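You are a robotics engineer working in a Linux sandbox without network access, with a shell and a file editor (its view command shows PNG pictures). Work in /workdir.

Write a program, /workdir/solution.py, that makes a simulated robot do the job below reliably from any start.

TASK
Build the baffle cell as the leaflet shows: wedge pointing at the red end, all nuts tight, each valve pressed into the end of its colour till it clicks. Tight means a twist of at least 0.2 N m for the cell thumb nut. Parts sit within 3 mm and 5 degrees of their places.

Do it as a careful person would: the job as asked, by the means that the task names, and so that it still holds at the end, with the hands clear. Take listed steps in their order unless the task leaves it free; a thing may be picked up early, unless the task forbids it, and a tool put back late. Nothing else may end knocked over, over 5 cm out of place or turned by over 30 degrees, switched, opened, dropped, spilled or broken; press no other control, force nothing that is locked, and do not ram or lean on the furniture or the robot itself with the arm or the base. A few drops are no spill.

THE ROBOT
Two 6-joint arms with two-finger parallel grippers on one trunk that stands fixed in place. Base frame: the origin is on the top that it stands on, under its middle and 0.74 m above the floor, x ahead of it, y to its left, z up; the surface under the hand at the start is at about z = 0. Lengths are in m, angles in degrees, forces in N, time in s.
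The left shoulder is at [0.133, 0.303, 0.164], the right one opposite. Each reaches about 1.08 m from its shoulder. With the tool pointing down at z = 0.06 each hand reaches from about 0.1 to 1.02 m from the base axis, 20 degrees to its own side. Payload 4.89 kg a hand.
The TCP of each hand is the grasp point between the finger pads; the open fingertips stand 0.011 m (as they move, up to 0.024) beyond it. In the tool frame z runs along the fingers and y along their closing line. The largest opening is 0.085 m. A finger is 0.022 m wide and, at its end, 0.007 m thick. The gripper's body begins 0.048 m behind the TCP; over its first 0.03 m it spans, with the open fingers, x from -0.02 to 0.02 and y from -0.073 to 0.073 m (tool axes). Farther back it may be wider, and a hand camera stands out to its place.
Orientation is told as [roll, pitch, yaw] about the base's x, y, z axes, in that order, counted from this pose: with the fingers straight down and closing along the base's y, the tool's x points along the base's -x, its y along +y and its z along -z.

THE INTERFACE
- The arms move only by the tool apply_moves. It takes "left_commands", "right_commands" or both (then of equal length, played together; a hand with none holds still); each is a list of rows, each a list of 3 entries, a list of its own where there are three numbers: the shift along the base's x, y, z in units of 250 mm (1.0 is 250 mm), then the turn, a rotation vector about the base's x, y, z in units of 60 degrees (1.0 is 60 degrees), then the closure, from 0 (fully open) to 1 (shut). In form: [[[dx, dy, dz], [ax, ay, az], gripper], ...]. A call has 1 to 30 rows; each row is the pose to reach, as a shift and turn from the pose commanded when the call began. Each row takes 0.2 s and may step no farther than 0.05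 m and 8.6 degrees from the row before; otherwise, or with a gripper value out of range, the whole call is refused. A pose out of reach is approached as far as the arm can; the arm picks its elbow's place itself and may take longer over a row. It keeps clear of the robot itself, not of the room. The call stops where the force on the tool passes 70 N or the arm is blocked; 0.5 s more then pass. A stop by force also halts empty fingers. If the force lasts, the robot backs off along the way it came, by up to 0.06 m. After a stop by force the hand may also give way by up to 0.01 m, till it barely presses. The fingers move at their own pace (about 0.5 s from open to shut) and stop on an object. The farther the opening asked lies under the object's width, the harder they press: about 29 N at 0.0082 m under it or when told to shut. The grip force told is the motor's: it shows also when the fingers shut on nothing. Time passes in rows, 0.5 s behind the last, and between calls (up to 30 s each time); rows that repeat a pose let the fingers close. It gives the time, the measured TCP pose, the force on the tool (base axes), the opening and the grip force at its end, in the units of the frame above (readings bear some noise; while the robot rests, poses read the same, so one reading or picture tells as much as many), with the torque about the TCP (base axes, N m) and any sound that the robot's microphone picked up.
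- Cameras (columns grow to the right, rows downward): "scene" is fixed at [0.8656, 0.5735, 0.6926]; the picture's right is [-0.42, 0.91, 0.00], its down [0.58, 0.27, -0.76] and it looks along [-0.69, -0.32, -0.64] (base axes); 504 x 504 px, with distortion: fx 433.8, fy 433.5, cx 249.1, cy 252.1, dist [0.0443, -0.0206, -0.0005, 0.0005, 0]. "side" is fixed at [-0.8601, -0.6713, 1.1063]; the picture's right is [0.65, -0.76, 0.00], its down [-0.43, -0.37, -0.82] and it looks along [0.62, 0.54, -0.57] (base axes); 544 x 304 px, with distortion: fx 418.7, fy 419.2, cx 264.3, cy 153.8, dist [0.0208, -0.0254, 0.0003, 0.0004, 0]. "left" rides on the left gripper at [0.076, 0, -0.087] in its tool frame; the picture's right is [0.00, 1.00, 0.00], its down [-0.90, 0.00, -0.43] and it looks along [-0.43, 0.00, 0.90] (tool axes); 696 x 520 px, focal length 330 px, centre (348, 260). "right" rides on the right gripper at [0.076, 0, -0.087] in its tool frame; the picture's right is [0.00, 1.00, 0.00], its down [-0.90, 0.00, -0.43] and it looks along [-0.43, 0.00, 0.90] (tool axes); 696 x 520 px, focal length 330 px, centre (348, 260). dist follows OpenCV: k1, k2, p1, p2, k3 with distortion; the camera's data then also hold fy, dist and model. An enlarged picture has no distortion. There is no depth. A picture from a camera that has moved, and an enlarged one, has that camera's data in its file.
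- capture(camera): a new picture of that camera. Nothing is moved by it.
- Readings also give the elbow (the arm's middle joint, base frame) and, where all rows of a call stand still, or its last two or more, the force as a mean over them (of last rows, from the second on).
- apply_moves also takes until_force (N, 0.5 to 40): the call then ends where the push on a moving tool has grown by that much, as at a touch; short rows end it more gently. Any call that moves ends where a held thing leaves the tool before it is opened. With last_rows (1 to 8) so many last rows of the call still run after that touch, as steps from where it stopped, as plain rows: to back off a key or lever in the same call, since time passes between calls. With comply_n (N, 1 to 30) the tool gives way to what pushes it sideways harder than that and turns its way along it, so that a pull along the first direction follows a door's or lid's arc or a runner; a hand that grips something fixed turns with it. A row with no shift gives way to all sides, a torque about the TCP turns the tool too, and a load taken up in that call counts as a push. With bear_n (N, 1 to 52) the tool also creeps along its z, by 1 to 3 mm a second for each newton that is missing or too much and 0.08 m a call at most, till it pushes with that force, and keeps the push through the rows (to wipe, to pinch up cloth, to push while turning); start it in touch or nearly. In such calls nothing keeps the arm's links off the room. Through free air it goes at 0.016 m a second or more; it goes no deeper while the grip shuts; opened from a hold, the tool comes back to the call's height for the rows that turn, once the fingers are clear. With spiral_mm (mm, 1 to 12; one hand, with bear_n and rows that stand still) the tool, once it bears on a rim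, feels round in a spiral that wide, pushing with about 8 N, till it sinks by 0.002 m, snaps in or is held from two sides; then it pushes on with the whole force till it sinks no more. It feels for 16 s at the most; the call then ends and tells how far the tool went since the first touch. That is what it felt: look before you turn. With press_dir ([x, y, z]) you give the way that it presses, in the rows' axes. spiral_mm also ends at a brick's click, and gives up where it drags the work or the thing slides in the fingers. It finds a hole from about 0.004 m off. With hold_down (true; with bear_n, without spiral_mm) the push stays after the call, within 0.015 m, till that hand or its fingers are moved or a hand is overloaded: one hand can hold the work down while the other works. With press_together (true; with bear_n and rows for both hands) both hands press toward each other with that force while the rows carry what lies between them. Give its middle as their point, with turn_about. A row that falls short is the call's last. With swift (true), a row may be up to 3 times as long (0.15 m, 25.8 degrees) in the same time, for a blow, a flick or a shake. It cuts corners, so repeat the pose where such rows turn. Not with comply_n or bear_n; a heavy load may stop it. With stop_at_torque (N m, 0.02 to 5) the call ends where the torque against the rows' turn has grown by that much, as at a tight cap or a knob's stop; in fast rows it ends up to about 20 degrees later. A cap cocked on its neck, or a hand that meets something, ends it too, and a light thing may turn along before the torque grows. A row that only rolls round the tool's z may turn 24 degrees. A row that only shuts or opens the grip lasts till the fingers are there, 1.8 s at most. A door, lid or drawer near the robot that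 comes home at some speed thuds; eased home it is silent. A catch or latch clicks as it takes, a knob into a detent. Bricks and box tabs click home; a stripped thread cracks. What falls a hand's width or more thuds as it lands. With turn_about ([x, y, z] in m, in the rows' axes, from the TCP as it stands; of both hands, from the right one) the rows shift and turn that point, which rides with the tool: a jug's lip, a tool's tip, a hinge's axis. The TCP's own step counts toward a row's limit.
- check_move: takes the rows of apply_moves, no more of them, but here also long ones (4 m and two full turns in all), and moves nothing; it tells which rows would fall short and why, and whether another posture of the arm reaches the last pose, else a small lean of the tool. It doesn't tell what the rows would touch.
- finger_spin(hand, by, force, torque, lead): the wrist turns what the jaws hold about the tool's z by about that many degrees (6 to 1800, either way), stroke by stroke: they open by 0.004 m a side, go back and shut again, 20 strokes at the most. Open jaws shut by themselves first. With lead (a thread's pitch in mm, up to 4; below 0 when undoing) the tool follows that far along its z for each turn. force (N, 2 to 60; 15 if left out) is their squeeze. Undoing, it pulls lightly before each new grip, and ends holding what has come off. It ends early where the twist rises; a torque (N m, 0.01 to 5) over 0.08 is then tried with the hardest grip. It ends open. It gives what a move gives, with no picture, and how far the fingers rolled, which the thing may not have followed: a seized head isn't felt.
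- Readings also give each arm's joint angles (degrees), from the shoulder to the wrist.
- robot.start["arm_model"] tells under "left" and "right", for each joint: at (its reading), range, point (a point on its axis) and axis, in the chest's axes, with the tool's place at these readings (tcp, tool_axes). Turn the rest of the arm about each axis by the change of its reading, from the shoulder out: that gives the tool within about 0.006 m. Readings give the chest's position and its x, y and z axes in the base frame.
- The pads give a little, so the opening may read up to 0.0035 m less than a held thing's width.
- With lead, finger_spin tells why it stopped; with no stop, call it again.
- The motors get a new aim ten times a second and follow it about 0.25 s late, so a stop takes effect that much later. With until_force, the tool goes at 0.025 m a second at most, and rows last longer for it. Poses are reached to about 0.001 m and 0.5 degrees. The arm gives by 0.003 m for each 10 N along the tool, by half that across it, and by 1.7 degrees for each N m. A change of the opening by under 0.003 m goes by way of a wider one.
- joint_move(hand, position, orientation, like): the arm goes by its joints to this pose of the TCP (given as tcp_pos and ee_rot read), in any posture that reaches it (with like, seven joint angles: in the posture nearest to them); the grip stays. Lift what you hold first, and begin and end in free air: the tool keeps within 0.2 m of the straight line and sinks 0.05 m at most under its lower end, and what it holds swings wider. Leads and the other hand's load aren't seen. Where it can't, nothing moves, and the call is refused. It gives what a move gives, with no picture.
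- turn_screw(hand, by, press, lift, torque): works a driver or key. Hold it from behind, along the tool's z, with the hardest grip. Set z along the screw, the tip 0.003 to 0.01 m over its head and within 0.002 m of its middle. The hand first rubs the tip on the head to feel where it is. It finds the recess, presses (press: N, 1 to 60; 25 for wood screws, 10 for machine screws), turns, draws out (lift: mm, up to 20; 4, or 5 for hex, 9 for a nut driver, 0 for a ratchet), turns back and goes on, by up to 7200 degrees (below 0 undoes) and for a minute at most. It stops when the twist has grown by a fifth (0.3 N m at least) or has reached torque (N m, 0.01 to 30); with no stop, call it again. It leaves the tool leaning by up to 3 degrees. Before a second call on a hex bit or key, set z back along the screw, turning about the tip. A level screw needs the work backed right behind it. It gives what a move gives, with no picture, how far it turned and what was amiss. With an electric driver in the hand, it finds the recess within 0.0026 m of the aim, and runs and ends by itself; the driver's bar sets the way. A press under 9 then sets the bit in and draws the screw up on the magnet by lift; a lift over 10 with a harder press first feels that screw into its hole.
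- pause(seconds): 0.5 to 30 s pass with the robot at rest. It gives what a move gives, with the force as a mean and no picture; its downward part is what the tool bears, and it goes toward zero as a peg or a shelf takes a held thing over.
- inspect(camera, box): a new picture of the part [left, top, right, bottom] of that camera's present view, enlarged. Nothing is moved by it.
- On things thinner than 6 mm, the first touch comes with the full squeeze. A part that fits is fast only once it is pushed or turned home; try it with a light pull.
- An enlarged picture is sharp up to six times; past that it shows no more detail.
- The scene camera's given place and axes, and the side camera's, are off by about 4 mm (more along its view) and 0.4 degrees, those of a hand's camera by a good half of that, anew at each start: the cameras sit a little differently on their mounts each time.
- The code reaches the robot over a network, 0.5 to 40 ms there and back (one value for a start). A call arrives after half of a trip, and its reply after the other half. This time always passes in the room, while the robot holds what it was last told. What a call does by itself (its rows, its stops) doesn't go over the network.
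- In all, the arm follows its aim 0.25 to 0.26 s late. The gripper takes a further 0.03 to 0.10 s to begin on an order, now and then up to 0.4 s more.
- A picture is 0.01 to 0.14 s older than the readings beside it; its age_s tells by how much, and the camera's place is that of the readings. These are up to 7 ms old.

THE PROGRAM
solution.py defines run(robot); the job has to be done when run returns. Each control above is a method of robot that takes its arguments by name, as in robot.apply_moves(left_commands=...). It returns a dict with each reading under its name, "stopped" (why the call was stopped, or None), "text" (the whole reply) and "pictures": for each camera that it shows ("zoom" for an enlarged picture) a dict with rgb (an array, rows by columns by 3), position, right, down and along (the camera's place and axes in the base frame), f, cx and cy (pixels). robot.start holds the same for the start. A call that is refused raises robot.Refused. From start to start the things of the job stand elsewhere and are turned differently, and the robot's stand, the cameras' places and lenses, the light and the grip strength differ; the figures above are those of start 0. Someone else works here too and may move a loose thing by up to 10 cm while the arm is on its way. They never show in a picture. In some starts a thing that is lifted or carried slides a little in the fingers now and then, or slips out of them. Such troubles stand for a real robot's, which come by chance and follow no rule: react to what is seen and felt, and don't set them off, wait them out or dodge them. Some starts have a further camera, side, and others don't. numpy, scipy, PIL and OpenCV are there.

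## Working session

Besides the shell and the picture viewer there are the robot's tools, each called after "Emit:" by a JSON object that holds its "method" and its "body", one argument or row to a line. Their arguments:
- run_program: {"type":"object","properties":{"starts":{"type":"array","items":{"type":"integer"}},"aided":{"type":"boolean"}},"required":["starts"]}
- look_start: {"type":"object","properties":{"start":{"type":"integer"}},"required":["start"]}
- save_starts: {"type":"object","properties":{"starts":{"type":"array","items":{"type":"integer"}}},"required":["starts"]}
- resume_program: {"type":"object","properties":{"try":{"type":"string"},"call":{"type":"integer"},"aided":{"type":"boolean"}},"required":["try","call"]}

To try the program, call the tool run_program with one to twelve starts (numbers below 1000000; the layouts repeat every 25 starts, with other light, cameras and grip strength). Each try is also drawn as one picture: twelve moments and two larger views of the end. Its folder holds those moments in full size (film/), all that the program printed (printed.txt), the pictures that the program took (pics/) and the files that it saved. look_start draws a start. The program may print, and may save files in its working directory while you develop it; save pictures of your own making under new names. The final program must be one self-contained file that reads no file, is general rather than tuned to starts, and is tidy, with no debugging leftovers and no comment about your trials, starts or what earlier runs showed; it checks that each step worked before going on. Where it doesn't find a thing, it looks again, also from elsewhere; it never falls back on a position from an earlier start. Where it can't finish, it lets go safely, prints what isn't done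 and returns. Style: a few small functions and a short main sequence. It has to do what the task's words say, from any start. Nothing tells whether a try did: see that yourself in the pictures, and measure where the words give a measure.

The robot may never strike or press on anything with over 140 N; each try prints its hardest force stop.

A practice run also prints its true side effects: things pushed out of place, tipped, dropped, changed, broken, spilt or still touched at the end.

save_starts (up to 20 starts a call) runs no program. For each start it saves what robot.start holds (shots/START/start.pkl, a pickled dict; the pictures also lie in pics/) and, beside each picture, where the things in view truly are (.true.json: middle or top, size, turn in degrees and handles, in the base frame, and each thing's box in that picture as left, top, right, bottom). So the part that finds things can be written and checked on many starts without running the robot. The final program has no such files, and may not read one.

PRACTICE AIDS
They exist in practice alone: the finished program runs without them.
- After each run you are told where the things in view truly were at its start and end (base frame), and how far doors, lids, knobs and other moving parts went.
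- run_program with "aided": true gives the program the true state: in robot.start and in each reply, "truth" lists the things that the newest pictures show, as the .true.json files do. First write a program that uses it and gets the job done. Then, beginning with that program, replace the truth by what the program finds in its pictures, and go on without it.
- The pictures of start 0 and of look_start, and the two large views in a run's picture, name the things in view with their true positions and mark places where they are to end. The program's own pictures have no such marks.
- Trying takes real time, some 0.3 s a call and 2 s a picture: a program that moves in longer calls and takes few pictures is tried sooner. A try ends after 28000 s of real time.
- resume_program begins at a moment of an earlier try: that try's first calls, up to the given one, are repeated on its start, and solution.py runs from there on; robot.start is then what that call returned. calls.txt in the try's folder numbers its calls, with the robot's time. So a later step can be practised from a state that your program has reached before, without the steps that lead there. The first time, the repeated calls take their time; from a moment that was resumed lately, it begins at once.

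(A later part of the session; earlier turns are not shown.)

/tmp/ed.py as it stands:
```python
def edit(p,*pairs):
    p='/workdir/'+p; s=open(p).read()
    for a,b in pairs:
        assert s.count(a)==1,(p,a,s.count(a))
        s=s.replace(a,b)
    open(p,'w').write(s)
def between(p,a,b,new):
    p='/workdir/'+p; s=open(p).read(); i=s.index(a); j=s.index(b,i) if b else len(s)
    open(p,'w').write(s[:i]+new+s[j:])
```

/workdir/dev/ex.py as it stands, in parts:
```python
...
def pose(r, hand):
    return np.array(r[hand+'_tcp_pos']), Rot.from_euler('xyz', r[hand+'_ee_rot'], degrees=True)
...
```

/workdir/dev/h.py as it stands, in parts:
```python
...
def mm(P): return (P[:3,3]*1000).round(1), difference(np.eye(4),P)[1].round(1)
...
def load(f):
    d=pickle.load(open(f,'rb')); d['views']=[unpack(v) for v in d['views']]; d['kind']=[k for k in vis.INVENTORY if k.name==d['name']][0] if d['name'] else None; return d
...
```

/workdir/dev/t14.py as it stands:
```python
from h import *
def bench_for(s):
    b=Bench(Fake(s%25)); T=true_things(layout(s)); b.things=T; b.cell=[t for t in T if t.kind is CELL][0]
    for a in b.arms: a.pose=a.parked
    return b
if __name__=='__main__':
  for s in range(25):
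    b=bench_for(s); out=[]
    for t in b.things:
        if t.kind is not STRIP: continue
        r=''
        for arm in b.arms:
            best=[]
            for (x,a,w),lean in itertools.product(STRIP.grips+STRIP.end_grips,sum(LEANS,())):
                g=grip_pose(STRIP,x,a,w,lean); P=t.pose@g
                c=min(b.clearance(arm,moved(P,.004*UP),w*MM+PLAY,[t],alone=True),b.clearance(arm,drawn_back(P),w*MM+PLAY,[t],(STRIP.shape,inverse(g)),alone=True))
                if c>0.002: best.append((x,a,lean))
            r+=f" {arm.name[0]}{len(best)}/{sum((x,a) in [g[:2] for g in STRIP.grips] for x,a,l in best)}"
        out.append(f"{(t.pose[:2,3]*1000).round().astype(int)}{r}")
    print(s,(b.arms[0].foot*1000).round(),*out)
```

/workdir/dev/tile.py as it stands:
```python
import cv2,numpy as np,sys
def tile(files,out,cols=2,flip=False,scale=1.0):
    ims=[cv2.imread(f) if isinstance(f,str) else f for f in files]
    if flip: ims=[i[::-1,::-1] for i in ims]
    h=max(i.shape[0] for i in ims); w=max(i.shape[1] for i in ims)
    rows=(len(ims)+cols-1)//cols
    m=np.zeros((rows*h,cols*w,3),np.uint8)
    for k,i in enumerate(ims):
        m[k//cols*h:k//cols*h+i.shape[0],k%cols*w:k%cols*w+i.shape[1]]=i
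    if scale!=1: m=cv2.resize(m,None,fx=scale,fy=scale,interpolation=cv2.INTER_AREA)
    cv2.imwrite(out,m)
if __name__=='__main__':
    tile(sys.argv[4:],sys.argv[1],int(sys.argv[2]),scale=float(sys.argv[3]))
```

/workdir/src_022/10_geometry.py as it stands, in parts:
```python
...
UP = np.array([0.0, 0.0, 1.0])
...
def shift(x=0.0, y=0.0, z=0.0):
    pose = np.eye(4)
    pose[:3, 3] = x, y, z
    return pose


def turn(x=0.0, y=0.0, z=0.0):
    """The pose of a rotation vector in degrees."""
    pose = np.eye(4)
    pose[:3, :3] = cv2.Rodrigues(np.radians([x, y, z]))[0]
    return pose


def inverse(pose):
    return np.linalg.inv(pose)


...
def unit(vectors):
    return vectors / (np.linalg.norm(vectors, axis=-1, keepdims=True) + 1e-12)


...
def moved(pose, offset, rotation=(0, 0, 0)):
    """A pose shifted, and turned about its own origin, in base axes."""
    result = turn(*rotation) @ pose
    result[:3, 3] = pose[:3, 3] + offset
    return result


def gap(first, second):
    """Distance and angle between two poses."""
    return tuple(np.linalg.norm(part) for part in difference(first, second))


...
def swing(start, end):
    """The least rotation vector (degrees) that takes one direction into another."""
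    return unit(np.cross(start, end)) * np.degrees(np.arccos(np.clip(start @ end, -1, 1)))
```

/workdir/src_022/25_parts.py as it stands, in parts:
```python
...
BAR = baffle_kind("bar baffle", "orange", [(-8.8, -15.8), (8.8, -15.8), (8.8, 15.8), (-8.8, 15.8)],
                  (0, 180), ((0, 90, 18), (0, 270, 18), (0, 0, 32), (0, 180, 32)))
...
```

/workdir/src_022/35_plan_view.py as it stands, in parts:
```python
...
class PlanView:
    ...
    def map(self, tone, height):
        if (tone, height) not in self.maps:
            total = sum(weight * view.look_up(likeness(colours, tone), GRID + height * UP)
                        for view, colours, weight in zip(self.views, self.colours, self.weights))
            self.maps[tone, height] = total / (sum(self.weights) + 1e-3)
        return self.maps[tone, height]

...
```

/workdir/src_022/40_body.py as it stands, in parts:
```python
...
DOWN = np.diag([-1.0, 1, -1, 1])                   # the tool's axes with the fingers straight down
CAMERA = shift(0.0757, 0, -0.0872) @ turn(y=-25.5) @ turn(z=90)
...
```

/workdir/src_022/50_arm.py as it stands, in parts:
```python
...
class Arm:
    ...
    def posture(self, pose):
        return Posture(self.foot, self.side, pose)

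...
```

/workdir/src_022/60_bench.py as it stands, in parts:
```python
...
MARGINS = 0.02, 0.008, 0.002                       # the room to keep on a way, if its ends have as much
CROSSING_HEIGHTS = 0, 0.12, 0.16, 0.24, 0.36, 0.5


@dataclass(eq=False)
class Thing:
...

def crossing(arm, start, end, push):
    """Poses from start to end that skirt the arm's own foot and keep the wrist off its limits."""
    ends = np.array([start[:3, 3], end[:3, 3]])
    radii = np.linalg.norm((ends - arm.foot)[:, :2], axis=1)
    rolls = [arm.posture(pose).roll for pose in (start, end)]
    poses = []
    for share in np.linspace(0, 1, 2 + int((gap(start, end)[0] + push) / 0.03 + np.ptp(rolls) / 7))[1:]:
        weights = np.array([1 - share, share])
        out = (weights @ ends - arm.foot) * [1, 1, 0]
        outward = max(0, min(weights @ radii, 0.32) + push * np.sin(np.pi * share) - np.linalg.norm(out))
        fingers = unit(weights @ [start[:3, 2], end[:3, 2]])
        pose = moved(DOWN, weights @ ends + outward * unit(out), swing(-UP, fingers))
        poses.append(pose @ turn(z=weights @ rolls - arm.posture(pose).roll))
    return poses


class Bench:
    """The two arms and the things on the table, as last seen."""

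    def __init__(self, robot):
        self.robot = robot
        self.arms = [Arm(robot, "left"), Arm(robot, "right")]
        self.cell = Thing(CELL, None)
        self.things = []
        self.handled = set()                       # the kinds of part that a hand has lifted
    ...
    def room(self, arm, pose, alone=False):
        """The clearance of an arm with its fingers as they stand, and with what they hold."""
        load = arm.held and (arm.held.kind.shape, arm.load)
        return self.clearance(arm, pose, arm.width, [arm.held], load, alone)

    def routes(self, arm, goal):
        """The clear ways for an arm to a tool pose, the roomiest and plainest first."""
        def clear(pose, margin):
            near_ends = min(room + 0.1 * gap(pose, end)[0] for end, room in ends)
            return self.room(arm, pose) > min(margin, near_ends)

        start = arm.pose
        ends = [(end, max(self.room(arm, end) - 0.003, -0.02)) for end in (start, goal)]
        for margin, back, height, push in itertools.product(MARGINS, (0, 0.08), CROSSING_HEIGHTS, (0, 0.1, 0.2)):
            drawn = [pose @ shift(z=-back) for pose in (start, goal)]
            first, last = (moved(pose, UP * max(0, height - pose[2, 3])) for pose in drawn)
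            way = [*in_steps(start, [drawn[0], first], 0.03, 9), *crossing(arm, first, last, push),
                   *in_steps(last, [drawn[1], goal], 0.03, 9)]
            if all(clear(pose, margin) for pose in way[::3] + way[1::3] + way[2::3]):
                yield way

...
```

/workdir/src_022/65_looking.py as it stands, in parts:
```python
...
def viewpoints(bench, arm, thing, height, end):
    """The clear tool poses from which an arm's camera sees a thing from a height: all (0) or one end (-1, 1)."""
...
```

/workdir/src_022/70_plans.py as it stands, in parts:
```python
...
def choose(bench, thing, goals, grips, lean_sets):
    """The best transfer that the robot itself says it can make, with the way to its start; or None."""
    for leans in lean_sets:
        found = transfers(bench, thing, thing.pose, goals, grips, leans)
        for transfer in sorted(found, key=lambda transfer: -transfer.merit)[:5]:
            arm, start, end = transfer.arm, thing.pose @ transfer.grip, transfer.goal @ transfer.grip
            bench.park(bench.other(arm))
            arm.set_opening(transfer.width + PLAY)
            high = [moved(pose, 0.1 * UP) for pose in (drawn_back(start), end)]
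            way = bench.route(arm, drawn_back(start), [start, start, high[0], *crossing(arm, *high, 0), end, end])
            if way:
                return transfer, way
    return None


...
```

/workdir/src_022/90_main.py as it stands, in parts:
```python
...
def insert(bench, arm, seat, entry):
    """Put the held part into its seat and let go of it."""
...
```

View /workdir/runs/023_start202/film.png

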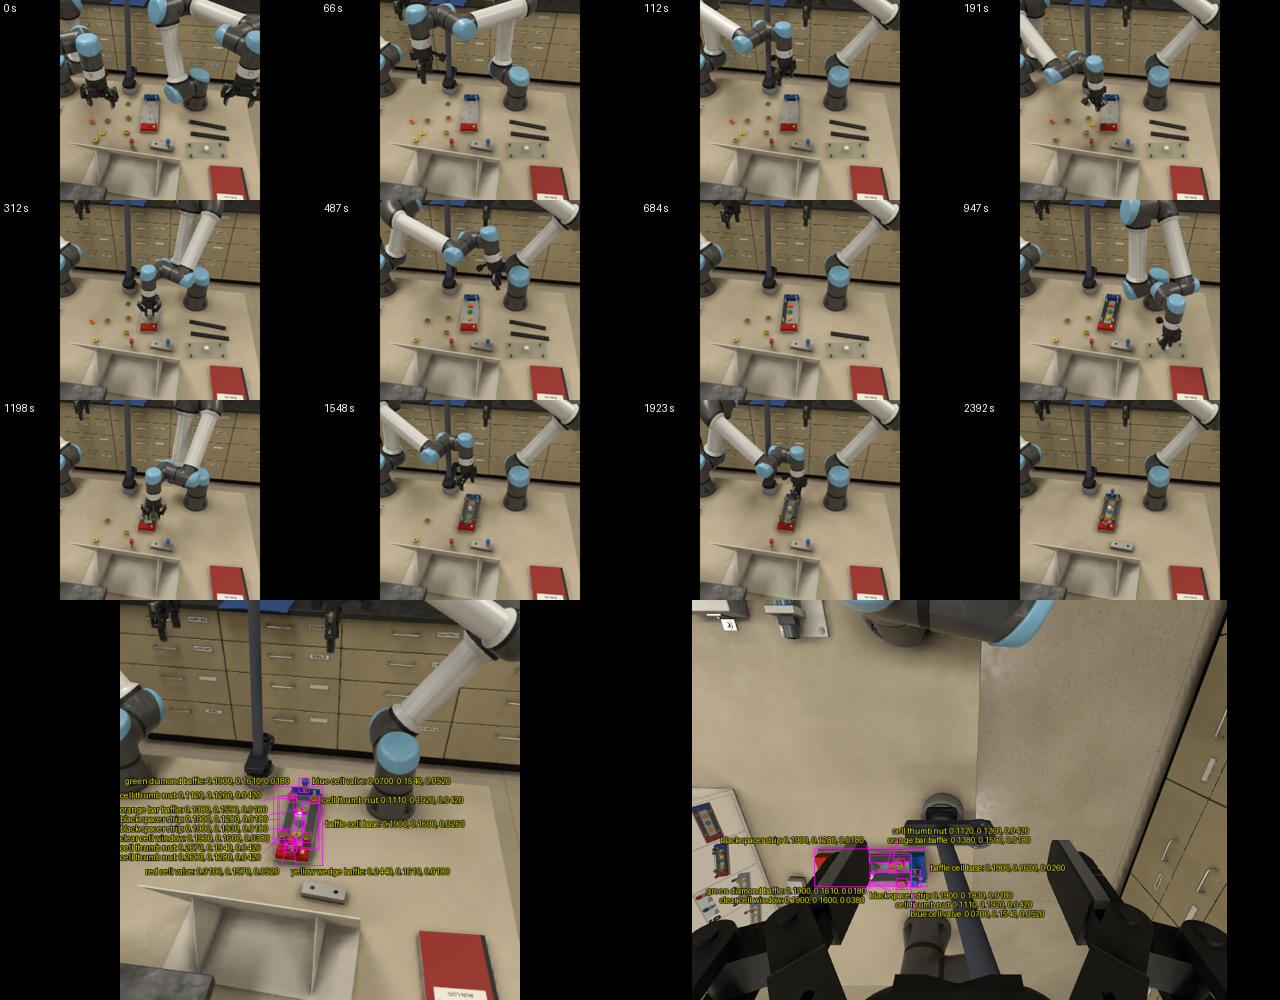

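```bash
cd /workdir; ls runs/023_start202 | head; cat runs/023_start202/printed.txt; ls runs/022_start160 | tail -8; sed -n 1,12p runs/023_start202/calls.txt | cut -c1-200; tail -n 14 runs/022_start167/log.txt | cut -c1-200; tail -n 12 runs/022_start169/log.txt | cut -c1-200
```

```text
calls.txt
film
film.png
pics
printed.txt
solution.py
Setback: the right arm stopped in row 25 (right hand): the held thing left the tool; the commanded pose is now the measured one.
Setback: the fingers met something beside the spacer strip.
Setback: the left arm stopped in row 5 (left hand): the held thing left the tool; the commanded pose is now the measured one.
The baffle cell is built.
o020_examine.pkl
o021_examine.jpg
o021_examine.pkl
pics
printed.txt
solution.py
state0145.pkl
state0189.pkl
1 1.8 s apply_moves
2 3.5 s apply_moves
3 3.6 s check_move
4 9.4 s apply_moves
5 11.7 s apply_moves
6 11.8 s check_move
7 17.6 s apply_moves
8 19.7 s apply_moves
9 19.7 s capture
10 19.8 s check_move
11 24.3 s apply_moves
12 24.4 s capture
[1047.2 #579] DROP spacer strip 14 18 [252.2  62.5  97.9]
[1051.7 #582] o069 confirm cell base right 0.99 [287.6  84.9   0. ] [  0.   -0.  -95.3] moved [ 0.1 -0.4  0. ] [0. 0. 0.]
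[1051.7 #582] Setback: the spacer strip is not in the hand.
[1099.5 #605] o070 things 10.6 [('cell base', 287, 84, 0), ('leaflet', 515, 36, 0), ('spacer strip', 152, 606, 0), ('thumb nut', 350, -315, 0), ('thumb nut', 371, -150, 0), ('thumb nut', 419, -81, 0),
[1117.8 #613] o071 examine cell base left 0.82 [287.9  85.2   0. ] [  0.   -0.  -95.3] moved [0.9 1.2 0. ] [ 0.  -0.   0.7]
[1127.0 #619] o072 examine red valve left 0.78 [442.1 -12.2  -0. ] [-0.  -0.  33.6] moved [-0.9 -0.2 -4. ] [-0.  -0.  33.6]
[1137.3 #625] o073 examine blue valve left 0.66 [471.8 130.6  -0. ] [   0.     0.  -173.6] moved [ 1.8  1.6 -4. ] [   0.     0.  -173.6]
[1156.4 #633] o074 examine spacer strip left 0.1 [148.5 602.6   6.7] [-71.1  67.9  66.2] moved [-3.5 -3.4  6.7] [-78.5  54.3  52.8]
[1156.4 #636] Setback: the left arm has no free way to [-0.04  0.22  0.46].
[1161.5 #640] Setback: the left arm has no free way to [-0.04  0.22  0.46].
[1161.5 #643] Setback: the left arm has no free way to [-0.04  0.22  0.46].
[1161.5 #646] Setback: the left arm has no free way to [-0.04  0.22  0.46].
[1161.5 #649] Setback: the left arm has no free way to [-0.04  0.22  0.46].
[1161.5 #649] Stopped: the spacer strip could not be fitted. Not done: spacer strip, window, thumb nut, thumb nut, thumb nut, thumb nut, red valve, blue valve.
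[1252.3 #659] o077 examine cell base right 0.85 [297.5 318.    0. ] [  0.   -0.  -90.8] moved [-0.1 -0.5  0. ] [-0. -0. -0.]
[1258.8 #665] o078 examine spacer strip right 0.73 [330.8 317.9  12.9] [-0. -0. 89.] moved [ 0.3  0.3 -0.1] [ 0.   0.  -0.2]
[1258.8 #665] sits spacer strip True [ 0.3 -0.3 -0.1] [ 0.  -0.  -0.2]
[1258.8 #665] ===== fit_part spacer strip
[1289.5 #676] o079 examine spacer strip left 0.98 [153.5 564.5  -0. ] [  0.   -0.  121.9] moved [-1.5  0.5 -0. ] [ 0.   0.  -1.1]
[1289.5 #679] Setback: the left arm has no free way to [-0.04  0.22  0.46].
[1292.8 #683] Setback: the left arm has no free way to [-0.04  0.22  0.46].
[1294.7 #687] Setback: the left arm has no free way to [-0.04  0.22  0.46].
[1296.6 #691] Setback: the left arm has no free way to [-0.04  0.22  0.46].
[1298.6 #695] Setback: the left arm has no free way to [-0.04  0.22  0.46].
[1300.5 #699] Setback: the left arm has no free way to [-0.04  0.22  0.46].
[1300.5 #699] Stopped: the spacer strip could not be fitted. Not done: spacer strip, window, thumb nut, thumb nut, thumb nut, thumb nut, red valve, blue valve.
```

```bash
cd /workdir/dev; cat > t24.py <<'EOF'
from t14 import *
import vis
for run,f in (('022_start160','o021'),('022_start167','o074'),('022_start169','o079')):
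    d=load(f'/workdir/runs/{run}/{f}_examine.pkl'); s=int(run[-3:])
    b=bench_for(s); arm=b.arms[0]
    P=d['views'][-1].pose@inverse(CAMERA); arm.pose=arm.meant=P
    po=arm.posture(P); print(run,mm(P@DOWN),'foot',arm.foot,'roll',po.roll,'radius',po.radius,'room',b.room(arm,P), 'parked roll',arm.posture(arm.parked).roll)
    print(' neck',po.neck, 'balls',po.balls[5::6])
    ways=list(itertools.islice(b.routes(arm,arm.parked),3)); print(len(ways))
    for w in ways[:1]:
        for p in w[::2]: q=arm.posture(p); print('   ',*mm(p@DOWN),round(q.roll),round(q.radius,3),round(b.room(arm,p),3))
EOF
python3 t24.py; sed -n 674,684p ../runs/022_start169/calls.txt; python3 - <<'EOF'
import pickle
s=pickle.load(open('/workdir/shots/19/start.pkl','rb')); 
import pprint; pprint.pprint(s['arm_model']['left'])
EOF
```

```text
022_start160 (array([  34.9, -153.9,  121.8]), array([   0. ,   -0.3, -150.2])) foot [0.06  0.42  0.164] roll 71.11574322480574 radius 0.5734812951287137 room 0.02314570831803716 parked roll 10.252311258467016
 neck [ 0.19  -0.982  0.004] balls [[ 0.06   0.42   0.164]
 [-0.075  0.394  0.164]
 [-0.052  0.271  0.57 ]
 [ 0.084  0.298  0.57 ]
 [ 0.147 -0.029  0.363]
 [ 0.016 -0.055  0.363]
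 [ 0.035 -0.153  0.364]
 [ 0.035 -0.153  0.234]]
0
022_start167 (array([142.3, 610.5, 119.2]), array([ -0.1,   0.2, 149.9])) foot [0.06  0.42  0.164] roll -43.04591183332393 radius 0.20786084495056373 room 0.017977449203160044 parked roll 10.252311258467016
 neck [-0.29   0.957 -0.002] balls [[0.06  0.42  0.164]
 [0.192 0.46  0.164]
 [0.287 0.149 0.437]
 [0.155 0.108 0.437]
 [0.043 0.476 0.361]
 [0.171 0.515 0.361]
 [0.142 0.611 0.361]
 [0.142 0.611 0.231]]
3
    [146.2 620.8 130.7] [ -0.1   0.1 145.9] -41 0.219 0.033
    [153.5 641.1 153.7] [ -0.1   0.1 138.8] -38 0.24 0.038
    [159.5 660.5 176.7] [ -0.1   0.1 132.7] -34 0.26 0.038
    [163.3 678.4 199.7] [ -0.1   0.1 127.6] -31 0.278 0.038
    [163.2 694.6 222.7] [ -0.1   0.1 123.7] -27 0.293 0.038
    [154.4 709.9 245.7] [ -0.1   0.1 121.6] -24 0.305 0.038
    [107.2 728.8 268.7] [ -0.1   0.1 126.7] -20 0.313 0.038
    [-217.9  270.9  291.7] [  -0.    -0.1 -110.3] -16 0.315 0.038
    [-117.3  160.5  314.7] [ -0.   -0.  -86.3] -13 0.314 0.038
    [-95.8 153.2 337.7] [ -0.   -0.  -85.3] -9 0.309 0.038
    [-83.7 157.2 360.7] [ -0.   -0.  -86.4] -6 0.3 0.038
    [-73.8 166.5 383.7] [ -0.   -0.  -87.8] -2 0.287 0.038
    [-64.1 179.4 406.7] [ -0.  -0. -89.] 1 0.271 0.038
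    [-54.5 194.6 429.7] [ -0.   -0.  -89.9] 5 0.253 0.038
    [-44.7 211.4 452.7] [ -0.   -0.  -90.1] 8 0.234 0.038
022_start169 (array([154.7, 596.7, 120. ]), array([ -0.6,   0.2, -90.4])) foot [0.06  0.42  0.164] roll -166.76221473147353 radius 0.20241664992516092 room 0.018451641431796055 parked roll 10.252311258467016
 neck [-0.222  0.975 -0.002] balls [[0.06  0.42  0.164]
 [0.194 0.451 0.164]
 [0.269 0.124 0.425]
 [0.134 0.093 0.425]
 [0.048 0.47  0.362]
 [0.179 0.5   0.362]
 [0.157 0.598 0.362]
 [0.156 0.597 0.232]]
3
    [155.1 597.1 127.8] [ -0.6   0.2 -94.6] -163 0.203 0.02
    [155.9 597.8 143.4] [  -0.6    0.2 -102.9] -155 0.204 0.026
    [156.8 598.6 159.1] [  -0.5    0.1 -111.3] -147 0.205 0.037
    [157.9 599.2 174.7] [  -0.5    0.1 -119.8] -139 0.206 0.033
    [159.  599.7 190.3] [  -0.5    0.  -128.2] -131 0.207 0.033
    [160.5 600.1 206. ] [  -0.5   -0.  -136.8] -123 0.208 0.037
    [162.5 600.2 221.6] [  -0.5   -0.  -145.5] -114 0.209 0.038
    [165.5 599.6 237.2] [  -0.5   -0.1 -154.6] -106 0.21 0.038
    [171.1 597.4 252.9] [  -0.5   -0.1 -164.4] -98 0.211 0.038
    [187.3 587.6 268.5] [  -0.4   -0.2 -177.8] -90 0.212 0.038
    [170.3 239.4 284.2] [ 0.   0.3 63.3] -82 0.212 0.038
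    [ -9.9 219.  299.8] [-0.1  0.2  4.5] -74 0.212 0.038
    [-23.8 223.3 315.4] [-0.1  0.2 -7.7] -66 0.213 0.038
    [-28.9 224.4 331.1] [ -0.1   0.2 -17.4] -58 0.214 0.038
    [-31.8 224.6 346.7] [ -0.1   0.1 -26.4] -50 0.215 0.038
    [-33.7 224.3 362.4] [ -0.1   0.1 -35.1] -42 0.216 0.038
    [-35.1 223.9 378. ] [ -0.1   0.1 -43.7] -34 0.217 0.038
    [-36.3 223.3 393.6] [ -0.1   0.1 -52.2] -26 0.219 0.038
    [-37.3 222.6 409.3] [ -0.1   0.1 -60.7] -18 0.22 0.038
    [-38.2 221.9 424.9] [ -0.1   0.  -69.1] -10 0.221 0.038
    [-39.  221.1 440.5] [ -0.    0.  -77.5] -2 0.222 0.038
    [-39.7 220.3 456.2] [ -0.    0.  -85.8] 6 0.223 0.038
674 1286.2 s check_move
675 1289.5 s apply_moves
676 1289.5 s inspect
677 1290.4 s check_move
678 1290.6 s check_move
679 1290.9 s check_move
680 1292.8 s apply_moves
681 1293.0 s check_move
682 1293.2 s check_move
683 1293.4 s check_move
684 1294.7 s apply_moves
{'at': [-35.68, -20.8, 0.0, 112.27, 91.49, 90.0, -35.7],
 'axis': [[0.0, 0.0, -1.0],
          [-0.5832, 0.8123, 0.0],
          [0.0, 0.0, 0.0],
          [-0.5832, 0.8123, 0.0],
          [0.5832, -0.8123, 0.0],
          [0.8123, 0.5832, 0.0004],
          [-0.0003, -0.0003, 1.0]],
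 'point': [[0.06, 0.42, 0.0],
           [0.1405, 0.3079, 0.0],
           [0.1405, 0.3079, 0.0],
           [-0.0585, 0.3263, 0.3973],
           [0.2598, 0.5548, 0.3873],
           [0.3339, 0.4517, 0.3873],
           [0.4151, 0.51, 0.2873]],
 'range': [[-170.0, 170.0],
           [-95.0, 112.0],
           [0.0, 0.0],
           [2.0, 164.0],
           [-66.0, 273.0],
           [-170.0, 170.0],
           [-175.0, 175.0]],
 'slides': [False, False, False, False, False, False, False],
 'tcp': [0.4152, 0.5101, 0.1453],
 'tool_axes': [[-1.0, 0.0003, -0.0003],
               [0.0003, 1.0, 0.0003],
               [0.0003, 0.0003, -1.0]]}
```

```bash
cd /workdir; cat /tmp/ed.py; cat > /tmp/e1.py <<'EOF'
import sys; sys.path.insert(0,'/tmp')
from ed import *
between('src/60_bench.py','def crossing(','class Bench','''def crossing(arm, start, end, outward=0.0, forward=0.0):
    """Poses from start to end that swing round the front of the arm's foot and keep the wrist off its limits.

    The way may bow outward from the foot, or forward.
    """
    ends = np.array([start[:3, 3], end[:3, 3]]) - arm.foot
    radii, headings = np.hypot(ends[:, 0], ends[:, 1]), np.arctan2(ends[:, 1], ends[:, 0])
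    rolls = [arm.posture(pose).roll for pose in (start, end)]
    length = max(gap(start, end)[0], 0.32 * np.ptp(headings)) + outward + 2 * forward
    poses = []
    for share in np.linspace(0, 1, 2 + int(length / 0.03 + np.ptp(rolls) / 7))[1:]:
        weights, bow = np.array([1 - share, share]), np.sin(np.pi * share)
        x, y, z = weights @ ends
        radius, heading = max(np.hypot(x, y), min(weights @ radii, 0.32) + outward * bow), weights @ headings
        place = arm.foot + [radius * np.cos(heading) + forward * bow, radius * np.sin(heading), z]
        pose = moved(DOWN, place, swing(-UP, unit(weights @ [start[:3, 2], end[:3, 2]])))
        poses.append(pose @ turn(z=weights @ rolls - arm.posture(pose).roll))
    return poses


''')
edit('src/60_bench.py',
('CROSSING_HEIGHTS = 0, 0.12, 0.16, 0.24, 0.36, 0.5\n','CROSSING_HEIGHTS = 0, 0.12, 0.16, 0.24, 0.36, 0.5\nBOWS = (0, 0), (0.1, 0), (0, 0.1), (0.2, 0), (0, 0.25)\n'),
('for margin, back, height, push in itertools.product(MARGINS, (0, 0.08), CROSSING_HEIGHTS, (0, 0.1, 0.2)):','for margin, back, height, bow in itertools.product(MARGINS, (0, 0.08), CROSSING_HEIGHTS, BOWS):'),
('*crossing(arm, first, last, push),','*crossing(arm, first, last, *bow),'))
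edit('src/70_plans.py',('*crossing(arm, *high, 0)','*crossing(arm, *high)'))
EOF
python3 /tmp/e1.py; cd dev; python3 t24.py | cut -c1-120 | grep -v '^ \[' | head -70
cat > t25.py <<'EOF'
"""offline: from random viewpoints, is there a way to park and between viewpoints?"""
from t14 import *
import time
for s in map(int,sys.argv[1:]):
    rng=np.random.default_rng(s); b=bench_for(s); n=bad=0; t0=time.time()
    for arm in b.arms:
        for _ in range(14):
            t=Thing(BAR,shift(rng.uniform(0,.5),b.cell.pose[1,3]+rng.uniform(-.5,.5)))
            V=viewpoints(b,arm,t,0.2,0)
            for i in rng.permutation(len(V))[:2]:
                arm.pose=V[i]; n+=1
                if next(b.routes(arm,arm.parked),None) is None: bad+=1; p=arm.posture(V[i]); print('  no way',s,arm.name,arm.foot,*mm(V[i]@DOWN),round(p.roll),round(p.radius,3),round(b.room(arm,V[i]),3))
            arm.pose=arm.parked
    print(s,n,bad,round(time.time()-t0),flush=True)
EOF
(python3 t25.py 0 2 4 6 8 10 12 > /tmp/a.txt &  python3 t25.py 1 3 5 7 9 17 19 > /tmp/b.txt; wait; cat /tmp/a.txt /tmp/b.txt)
```

```text
def edit(p,*pairs):
    p='/workdir/'+p; s=open(p).read()
    for a,b in pairs:
        assert s.count(a)==1,(p,a,s.count(a))
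        s=s.replace(a,b)
    open(p,'w').write(s)
def between(p,a,b,new):
    p='/workdir/'+p; s=open(p).read(); i=s.index(a); j=s.index(b,i) if b else len(s)
    open(p,'w').write(s[:i]+new+s[j:])
022_start160 (array([  34.9, -153.9,  121.8]), array([   0. ,   -0.3, -150.2])) foot [0.06  0.42  0.164] roll 71.1157432
 neck [ 0.19  -0.982  0.004] balls [[ 0.06   0.42   0.164]
3
    [  37.7 -142.3  132.2] [   0.    -0.3 -147.8] 69 0.562 0.021
    [  43.9 -119.   152.9] [   0.    -0.3 -142.9] 66 0.538 0.023
    [ 50.3 -95.5 173.7] [  -0.    -0.3 -137.9] 62 0.515 0.026
    [ 56.1 -71.9 194.4] [  -0.    -0.2 -132.9] 58 0.491 0.018
    [ 60.9 -48.2 215.1] [  -0.    -0.2 -127.8] 55 0.467 0.013
    [ 64.1 -24.4 235.9] [  -0.    -0.2 -122.8] 51 0.444 0.012
    [ 65.2  -0.7 256.6] [  -0.    -0.2 -117.9] 47 0.42 0.018
    [ 64.1  22.9 277.4] [  -0.    -0.2 -113.1] 43 0.397 0.03
    [ 60.5  46.4 298.1] [  -0.    -0.1 -108.7] 40 0.373 0.038
    [ 54.4  69.7 318.8] [  -0.    -0.1 -104.5] 36 0.35 0.038
    [ 45.9  92.7 339.6] [  -0.    -0.1 -100.7] 32 0.327 0.038
    [ 35.  115.4 360.3] [ -0.   -0.1 -97.4] 29 0.305 0.038
    [ 19.8 131.3 381. ] [ -0.   -0.1 -95.6] 25 0.291 0.038
    [  5.6 153.9 401.8] [ -0.   -0.  -93.3] 21 0.271 0.038
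    [ -9.5 176.2 422.5] [ -0.   -0.  -91.7] 18 0.253 0.038
    [-24.9 198.3 443.3] [ -0.   -0.  -90.6] 14 0.237 0.038
    [-39.9 220.  464. ] [  0.   0. -90.] 10 0.224 0.038
022_start167 (array([142.3, 610.5, 119.2]), array([ -0.1,   0.2, 149.9])) foot [0.06  0.42  0.164] roll -43.045911833323
 neck [-0.29   0.957 -0.002] balls [[0.06  0.42  0.164]
3
    [158.6 610.8 126.7] [ -0.1   0.1 143.2] -42 0.215 0.028
    [192.3 606.9 141.7] [ -0.1   0.1 130.1] -40 0.229 0.038
    [226.4 596.8 156.7] [ -0.1   0.1 117.6] -37 0.243 0.038
    [259.6 580.4 171.7] [ -0.1   0.1 105.3] -35 0.256 0.038
    [290.5 557.5 186.7] [-0.1  0.1 93.5] -33 0.268 0.038
    [317.7 528.6 201.7] [-0.1  0.1 81.9] -30 0.28 0.038
    [340.  494.4 216.7] [-0.1  0.  70.5] -28 0.29 0.038
    [356.1 456.  231.7] [-0.1  0.  59.4] -26 0.298 0.038
    [365.2 414.5 246.7] [-0.1  0.  48.4] -23 0.305 0.038
    [366.7 371.4 261.7] [-0.1  0.  37.6] -21 0.31 0.038
    [360.3 328.4 276.7] [-0.1  0.  27.1] -19 0.314 0.038
    [346.2 287.  291.7] [-0.1 -0.  16.6] -16 0.315 0.038
    [324.8 248.7 306.7] [-0.1 -0.   6.4] -14 0.315 0.038
    [296.9 215.1 321.7] [-0.1 -0.  -3.8] -12 0.313 0.038
    [263.6 187.2 336.7] [ -0.   -0.  -13.7] -9 0.309 0.038
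    [226.3 165.9 351.7] [ -0.   -0.  -23.5] -7 0.304 0.038
    [186.5 151.8 366.7] [ -0.   -0.  -33.1] -5 0.296 0.038
    [145.5 145.1 381.7] [ -0.   -0.  -42.5] -2 0.288 0.038
    [105.  145.6 396.7] [ -0.   -0.  -51.7] 0 0.278 0.038
    [ 66.2 153.  411.7] [ -0.   -0.  -60.7] 2 0.267 0.034
    [ 30.5 166.5 426.7] [ -0.   -0.  -69.5] 4 0.255 0.038
    [ -1.2 185.1 441.7] [ -0.   -0.  -77.9] 7 0.243 0.038
    [-28.3 207.7 456.7] [ -0.   -0.  -86.1] 9 0.23 0.038
022_start169 (array([154.7, 596.7, 120. ]), array([ -0.6,   0.2, -90.4])) foot [0.06  0.42  0.164] roll -166.76221473147
 neck [-0.222  0.975 -0.002] balls [[0.06  0.42  0.164]
3
    [166.3 596.4 125.5] [ -0.6   0.2 -97.4] -164 0.208 0.026
    [190.  593.5 136.6] [  -0.6    0.1 -111.2] -158 0.219 0.038
    [213.9 587.4 147.7] [  -0.6    0.1 -124.6] -152 0.229 0.038
    [237.7 578.1 158.8] [  -0.6   -0.  -137.8] -147 0.24 0.038
    [260.8 565.3 169.9] [  -0.6   -0.1 -150.7] -141 0.25 0.038
    [282.7 549.3 181. ] [  -0.6   -0.2 -163.5] -135 0.259 0.038
    [302.8 530.  192.1] [  -0.6   -0.2 -176. ] -130 0.268 0.038
    [320.6 507.8 203.2] [  0.5   0.3 171.6] -124 0.277 0.038
    [335.6 483.  214.3] [  0.5   0.3 159.3] -118 0.284 0.038
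    [347.4 455.9 225.4] [  0.4   0.3 147.1] -113 0.291 0.038
    [355.7 427.  236.5] [  0.3   0.3 135.1] -107 0.297 0.038
    [360.1 396.9 247.6] [  0.3   0.3 123.2] -101 0.302 0.038
    [360.5 366.2 258.7] [  0.2   0.3 111.3] -95 0.306 0.038
    [356.7 335.5 269.8] [ 0.2  0.3 99.6] -90 0.31 0.038
    [348.9 305.3 280.9] [ 0.1  0.3 87.9] -84 0.312 0.038
    [337.  276.3 292. ] [ 0.1  0.3 76.4] -78 0.313 0.038
    [321.4 249.1 303.1] [ 0.   0.3 64.9] -73 0.313 0.038
    [302.4 224.3 314.2] [ 0.   0.2 53.5] -67 0.312 0.038
    [280.3 202.2 325.3] [-0.   0.2 42.2] -61 0.31 0.038
    [255.6 183.4 336.4] [-0.   0.2 31. ] -55 0.307 0.038
    [228.8 168.  347.5] [-0.   0.2 19.9] -50 0.303 0.038
0 39 0 10
2 37 0 11
4 50 0 13
6 37 0 8
8 40 0 10
10 45 0 13
  no way 12 right [ 0.06  -0.42   0.164] [ 11.2 247.7 118.6] [ 0.  0. 60.] 23 0.67 0.022
12 35 1 17
  no way 1 right [ 0.06  -0.42   0.164] [ 25.2 257.3 118.6] [  0.   0. 120.] -38 0.678 0.017
  no way 1 right [ 0.06  -0.42   0.164] [  8.1 252.7 118.6] [ 0.  0. 90.] -7 0.675 0.021
1 44 2 16
3 43 0 12
5 34 0 7
7 42 0 12
9 43 0 11
17 44 0 17
19 34 0 9
```

```bash
cd /workdir; cat > /tmp/e1.py <<'EOF'
import sys; sys.path.insert(0,'/tmp')
from ed import *
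edit('src/60_bench.py',
('for margin, back, height, bow in itertools.product(MARGINS, (0, 0.08), CROSSING_HEIGHTS, BOWS):','for margin, way_out, height, bow in itertools.product(MARGINS, WAYS_OUT, CROSSING_HEIGHTS, BOWS):'),
('drawn = [pose @ shift(z=-back) for pose in (start, goal)]','drawn = way_out(start), way_out(goal)'),
('BOWS = (0, 0), (0.1, 0), (0, 0.1), (0.2, 0), (0, 0.25)\n','''BOWS = (0, 0), (0.1, 0), (0, 0.1), (0.2, 0), (0, 0.25)
WAYS_OUT = (lambda pose: pose,                     # how a way leaves its ends: at once,
            lambda pose: pose @ shift(z=-0.08),    # back along the fingers, or forward, away from the trunk
            lambda pose: shift(max(0, 0.2 - pose[0, 3])) @ pose)
'''))
EOF
python3 /tmp/e1.py; cd dev; (python3 t25.py 12 11 13 14 15 16 18 > /tmp/a.txt &  python3 t25.py 1 20 21 22 23 24 > /tmp/b.txt; wait; cat /tmp/a.txt /tmp/b.txt)
```

```text
12 35 0 13
11 39 0 10
13 46 0 13
14 41 0 10
15 48 0 11
16 38 0 15
18 35 0 12
1 44 0 12
20 26 0 13
21 42 0 14
22 45 0 12
23 42 0 10
24 48 0 15
```

```bash
cd /workdir/runs; for s in 154 159 161 162 163 164 165 166 167 169 171; do echo "== $s"; grep -v -E "confirm cell|examine cell|sits .* True|lower True|choose|play|look_in_hand .* 0\.[6-9]|calibrate|mount|heard.*snap" 022_start$s/log.txt | grep -n -E "DROP|Setback|stroke|detour|Stopped|built" | cut -c1-130 | sed 's/^[0-9]*://' ; done | head -150
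```

```text
== 154
[ 257.3 #150] DROP diamond baffle 13 20 [265.   31.4 120. ]
[ 262.1 #153] Setback: the diamond baffle is not in the hand.
[ 454.6 #263] Setback: the bar baffle is not where it was.
[ 749.5 #446] detour spacer strip
[ 756.9 #448] detour to (array([220. , 230.3,   0. ]), array([ 0.,  0., 45.])) 1.7
[ 816.4 #486] DROP spacer strip 13 22 [225.7  51.8 120. ]
[ 821.6 #489] Setback: the spacer strip is not in the hand.
[1128.5 #686] DROP thumb nut 7 12 [287.4 -51.  109.5]
[1131.5 #689] Setback: the thumb nut is not in the hand.
[1221.1 #738] detour thumb nut
[1221.1 #738] detour to None 2.2
[1221.1 #738] stroke thumb nut left [ 513.1 -100.8   43.4] [ 46.6 173.9   0. ] [-6. 34. 12.] 0.3
[1261.7 #758] Setback: the thumb nut is not where it was.
[1707.2 #1037] The baffle cell is built.
== 159
[ 211.3 #106] DROP wedge baffle 24 26 [152.2 -24.5 120. ]
[ 220.7 #110] Setback: the wedge baffle is not in the hand.
[ 602.9 #353] Setback: the fingers met something beside the spacer strip.
[ 747.6 #418] Setback: the fingers met something beside the spacer strip.
[ 889.1 #481] Setback: the fingers met something beside the spacer strip.
[1070.1 #575] detour spacer strip
[1070.1 #575] detour to None 1.5
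[1070.1 #575] stroke spacer strip left [215.   16.4  46.6] [ 90.  155.9   0. ] [  34. -126.    0.] 0.6
[1133.6 #603] Setback: the spacer strip is not where it was.
[1334.7 #715] DROP thumb nut 7 9 [135.8  28.  108.6]
[1337.4 #718] Setback: the thumb nut is not in the hand.
[1586.3 #873] Setback: the right arm stopped in row 1 (right hand): the held thing left the tool; the commanded pose is now the
[1934.5 #1095] The baffle cell is built.
== 161
[ 180.5 #101] DROP wedge baffle 19 21 [220.7  -6.9  79. ]
[ 185.7 #104] Setback: the wedge baffle is not in the hand.
[ 444.0 #264] DROP spacer strip 20 29 [198.2 -43.8 120. ]
[ 450.7 #267] Setback: the spacer strip is not in the hand.
[ 716.9 #421] Setback: the right arm stopped in row 7 (right hand): the held thing left the tool; the commanded pose is now the
[ 907.4 #528] DROP thumb nut 12 16 [216.3  37.4 110.4]
[ 911.4 #531] Setback: the thumb nut is not in the hand.
[1384.8 #844] The baffle cell is built.
== 162
[ 373.2 #239] DROP spacer strip 14 21 [284.5  72.8 120. ]
[ 378.2 #242] Setback: the spacer strip is not in the hand.
[ 477.2 #291] detour spacer strip
[ 477.2 #291] detour to None 4.6
[ 477.2 #291] stroke spacer strip left [282.7 114.8  33.7] [ 46.6 173.9   0. ] [21. 77.  0.] 1.4
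[ 561.3 #346] detour spacer strip
[ 561.3 #346] detour to None 1.7
[ 561.3 #346] stroke spacer strip left [269.1  76.9  47.1] [ 46.6 173.9   0. ] [ 34. 126.   0.] 0.6
[ 618.3 #372] Setback: the spacer strip is not where it was.
[1080.8 #666] DROP thumb nut 7 17 [ 326.7 -130.4  100.2]
[1084.8 #669] Setback: the thumb nut is not in the hand.
[1172.7 #719] detour thumb nut
[1185.5 #723] detour to (array([ 370. , -143.7,   13.3]), array([ 0., 90.,  0.])) 3.1
[1325.7 #807] DROP red valve 12 17 [167.7 150.5 131.3]
[1329.9 #810] Setback: the red valve is not in the hand.
[1444.0 #865] Setback: the red valve is not where it was.
[1530.6 #912] detour red valve
[1530.6 #912] detour to None 7.1
[1530.6 #912] stroke red valve left [173.3 122.6  86.6] [ 46.6 173.9   0. ] [126. -34.   0.] 1.2
[1598.3 #938] Setback: the red valve is not where it was.
[1823.5 #1069] The baffle cell is built.
== 163
[ 169.9 #91] detour wedge baffle
[ 169.9 #91] detour to None 2.5
[ 169.9 #91] stroke wedge baffle left [ 211.1 -303.5   33.5] [ 90.  155.9   0. ] [  34. -126.    0.] 0.8
[ 214.9 #111] detour wedge baffle
[ 214.9 #111] detour to None 2.7
[ 214.9 #111] stroke wedge baffle left [ 244.2 -431.9   32.1] [ 90.  155.9   0. ] [-5. 35. 12.] 0.9
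[ 230.7 #115] Setback: the wedge baffle is not where it was.
[ 371.1 #182] Setback: the left arm stopped in row 24 (left hand): the held thing left the tool; the commanded pose is now the 
[ 491.5 #246] DROP wedge baffle 13 28 [ 256.5 -101.7  120. ]
[ 498.0 #249] Setback: the wedge baffle is not in the hand.
[ 679.3 #358] DROP diamond baffle 9 23 [ 260.8 -121.8   79.9]
[ 684.6 #361] Setback: the diamond baffle is not in the hand.
[ 863.2 #470] DROP bar baffle 13 19 [162.8 -30.9  99.7]
[ 867.8 #474] Setback: the bar baffle sits badly in the hand.
[1382.2 #816] DROP thumb nut 8 16 [ 326.9 -117.9  102.4]
[1386.0 #819] Setback: the thumb nut is not in the hand.
[1757.1 #1047] The baffle cell is built.
== 164
[ 460.4 #288] DROP spacer strip 6 20 [259.7 286.1 120. ]
[ 465.1 #291] Setback: the spacer strip is not in the hand.
[ 657.4 #400] DROP window 13 20 [272.6 107.8 160. ]
[ 662.1 #403] Setback: the window is not in the hand.
[ 788.4 #456] Setback: the window is not where it was.
[ 910.5 #512] Setback: the window is not where it was.
[1022.1 #556] Setback: the window is not where it was.
[1122.5 #600] Setback: the window is not where it was.
[1245.5 #655] Setback: the window is not where it was.
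[1245.5 #655] Stopped: the window could not be fitted. Not done: window, thumb nut, thumb nut, thumb nut, thumb nut, red valve,
== 165
[ 249.8 #151] DROP diamond baffle 7 12 [306.8 120.2  79.6]
[ 252.8 #154] Setback: the diamond baffle is not in the hand.
[ 366.7 #212] Setback: the fingers met something beside the diamond baffle.
[ 482.6 #271] Setback: the fingers met something beside the diamond baffle.
[ 600.0 #330] Setback: the fingers met something beside the diamond baffle.
[ 719.4 #393] Setback: the fingers met something beside the diamond baffle.
[ 835.0 #452] Setback: the fingers met something beside the diamond baffle.
[ 835.0 #452] Stopped: the diamond baffle could not be fitted. Not done: diamond baffle, bar baffle, spacer strip, spacer strip
== 166
[ 242.6 #143] Setback: the diamond baffle is not where it was.
[ 376.6 #209] DROP diamond baffle 24 26 [326.8 105.  120. ]
[ 379.6 #210] Setback: the right arm stopped in row 12 (right hand): the held thing left the tool; the commanded pose is now th
[ 553.2 #316] DROP bar baffle 22 26 [311.6  32.1 120. ]
[ 560.9 #320] Setback: the bar baffle is not in the hand.
[ 674.6 #380] Setback: the fingers met something beside the bar baffle.
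[ 789.9 #439] Setback: the fingers met something beside the bar baffle.
[ 903.9 #498] Setback: the fingers met something beside the bar baffle.
[1156.9 #654] DROP spacer strip 7 20 [271.2 235.6 120. ]
[1161.5 #657] Setback: the spacer strip is not in the hand.
[1253.9 #706] detour spacer strip
[1253.9 #706] detour to None 1.8
[1253.9 #706] stroke spacer strip right [270.7 276.9  36.8] [  90.  -155.9   -0. ] [-35.  -1.  12.] 0.9
[1574.8 #918] DROP thumb nut 15 17 [361.  182.9 110. ]
[1579.1 #921] Setback: the thumb nut is not in the hand.
[1819.0 #1045] Setback: the thumb nut does not go into its place.
[1999.4 #1144] Setback: the left arm stopped in row 2 (left hand): the force on the tool changed by as much as was asked; the 
[2250.8 #1276] Setback: the thumb nut does not go into its place.
[2385.6 #1348] Setback: the left arm stopped in row 7 (left hand): the held thing left the tool; the commanded pose is now the
[2486.6 #1399] detour thumb nut
[2499.4 #1403] detour to (array([170. , 106.2,  13.3]), array([-69.3,  69.3,  69.3])) 3.6
[2690.5 #1501] Setback: the thumb nut does not go into its place.
[2690.5 #1501] Stopped: the thumb nut could not be fitted. Not done: thumb nut, thumb nut, red valve, blue valve.
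== 167
[ 263.6 #151] DROP diamond baffle 14 20 [289.2  85.5  99.5]
[ 268.4 #154] Setback: the diamond baffle is not in the hand.
[ 373.5 #206] detour diamond baffle
[ 373.5 #206] detour to None 1.7
[ 373.5 #206] stroke diamond baffle left [388.   82.3  46.7] [ 46.6 173.9   0. ] [ -34. -126.    0.] 0.8
[ 426.2 #232] Setback: the diamond baffle is not where it was.
[ 527.1 #281] detour diamond baffle
[ 527.1 #281] detour to None 2.3
[ 527.1 #281] stroke diamond baffle left [385.5  78.2  47. ] [ 46.6 173.9   0. ] [ -0. -80.   0.] 1.0
[ 580.1 #307] Setback: the diamond baffle is not where it was.
[ 679.2 #356] detour diamond baffle
[ 679.2 #356] detour to None 2.0
[ 679.2 #356] stroke diamond baffle left [388.2  65.6  46.1] [ 46.6 173.9   0. ] [ -34. -126.    0.] 1.1
[ 733.7 #382] Setback: the diamond baffle is not where it was.
[1047.2 #579] DROP spacer strip 14 18 [252.2  62.5  97.9]
[1051.7 #582] Setback: the spacer strip is not in the hand.
[1156.4 #636] Setback: the left arm has no free way to [-0.04  0.22  0.46].
[1161.5 #640] Setback: the left arm has no free way to [-0.04  0.22  0.46].
[1161.5 #643] Setback: the left arm has no free way to [-0.04  0.22  0.46].
[1161.5 #646] Setback: the left arm has no free way to [-0.04  0.22  0.46].
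[1161.5 #649] Setback: the left arm has no free way to [-0.04  0.22  0.46].
[1161.5 #649] Stopped: the spacer strip could not be fitted. Not done: spacer strip, window, thumb nut, thumb nut, thumb nut, t
== 169
[ 188.4 #103] DROP wedge baffle 20 26 [272.2 240.1 120. ]
[ 197.6 #107] Setback: the wedge baffle is not in the hand.
[ 303.5 #157] detour wedge baffle
[ 303.5 #157] detour to None 0.7
```

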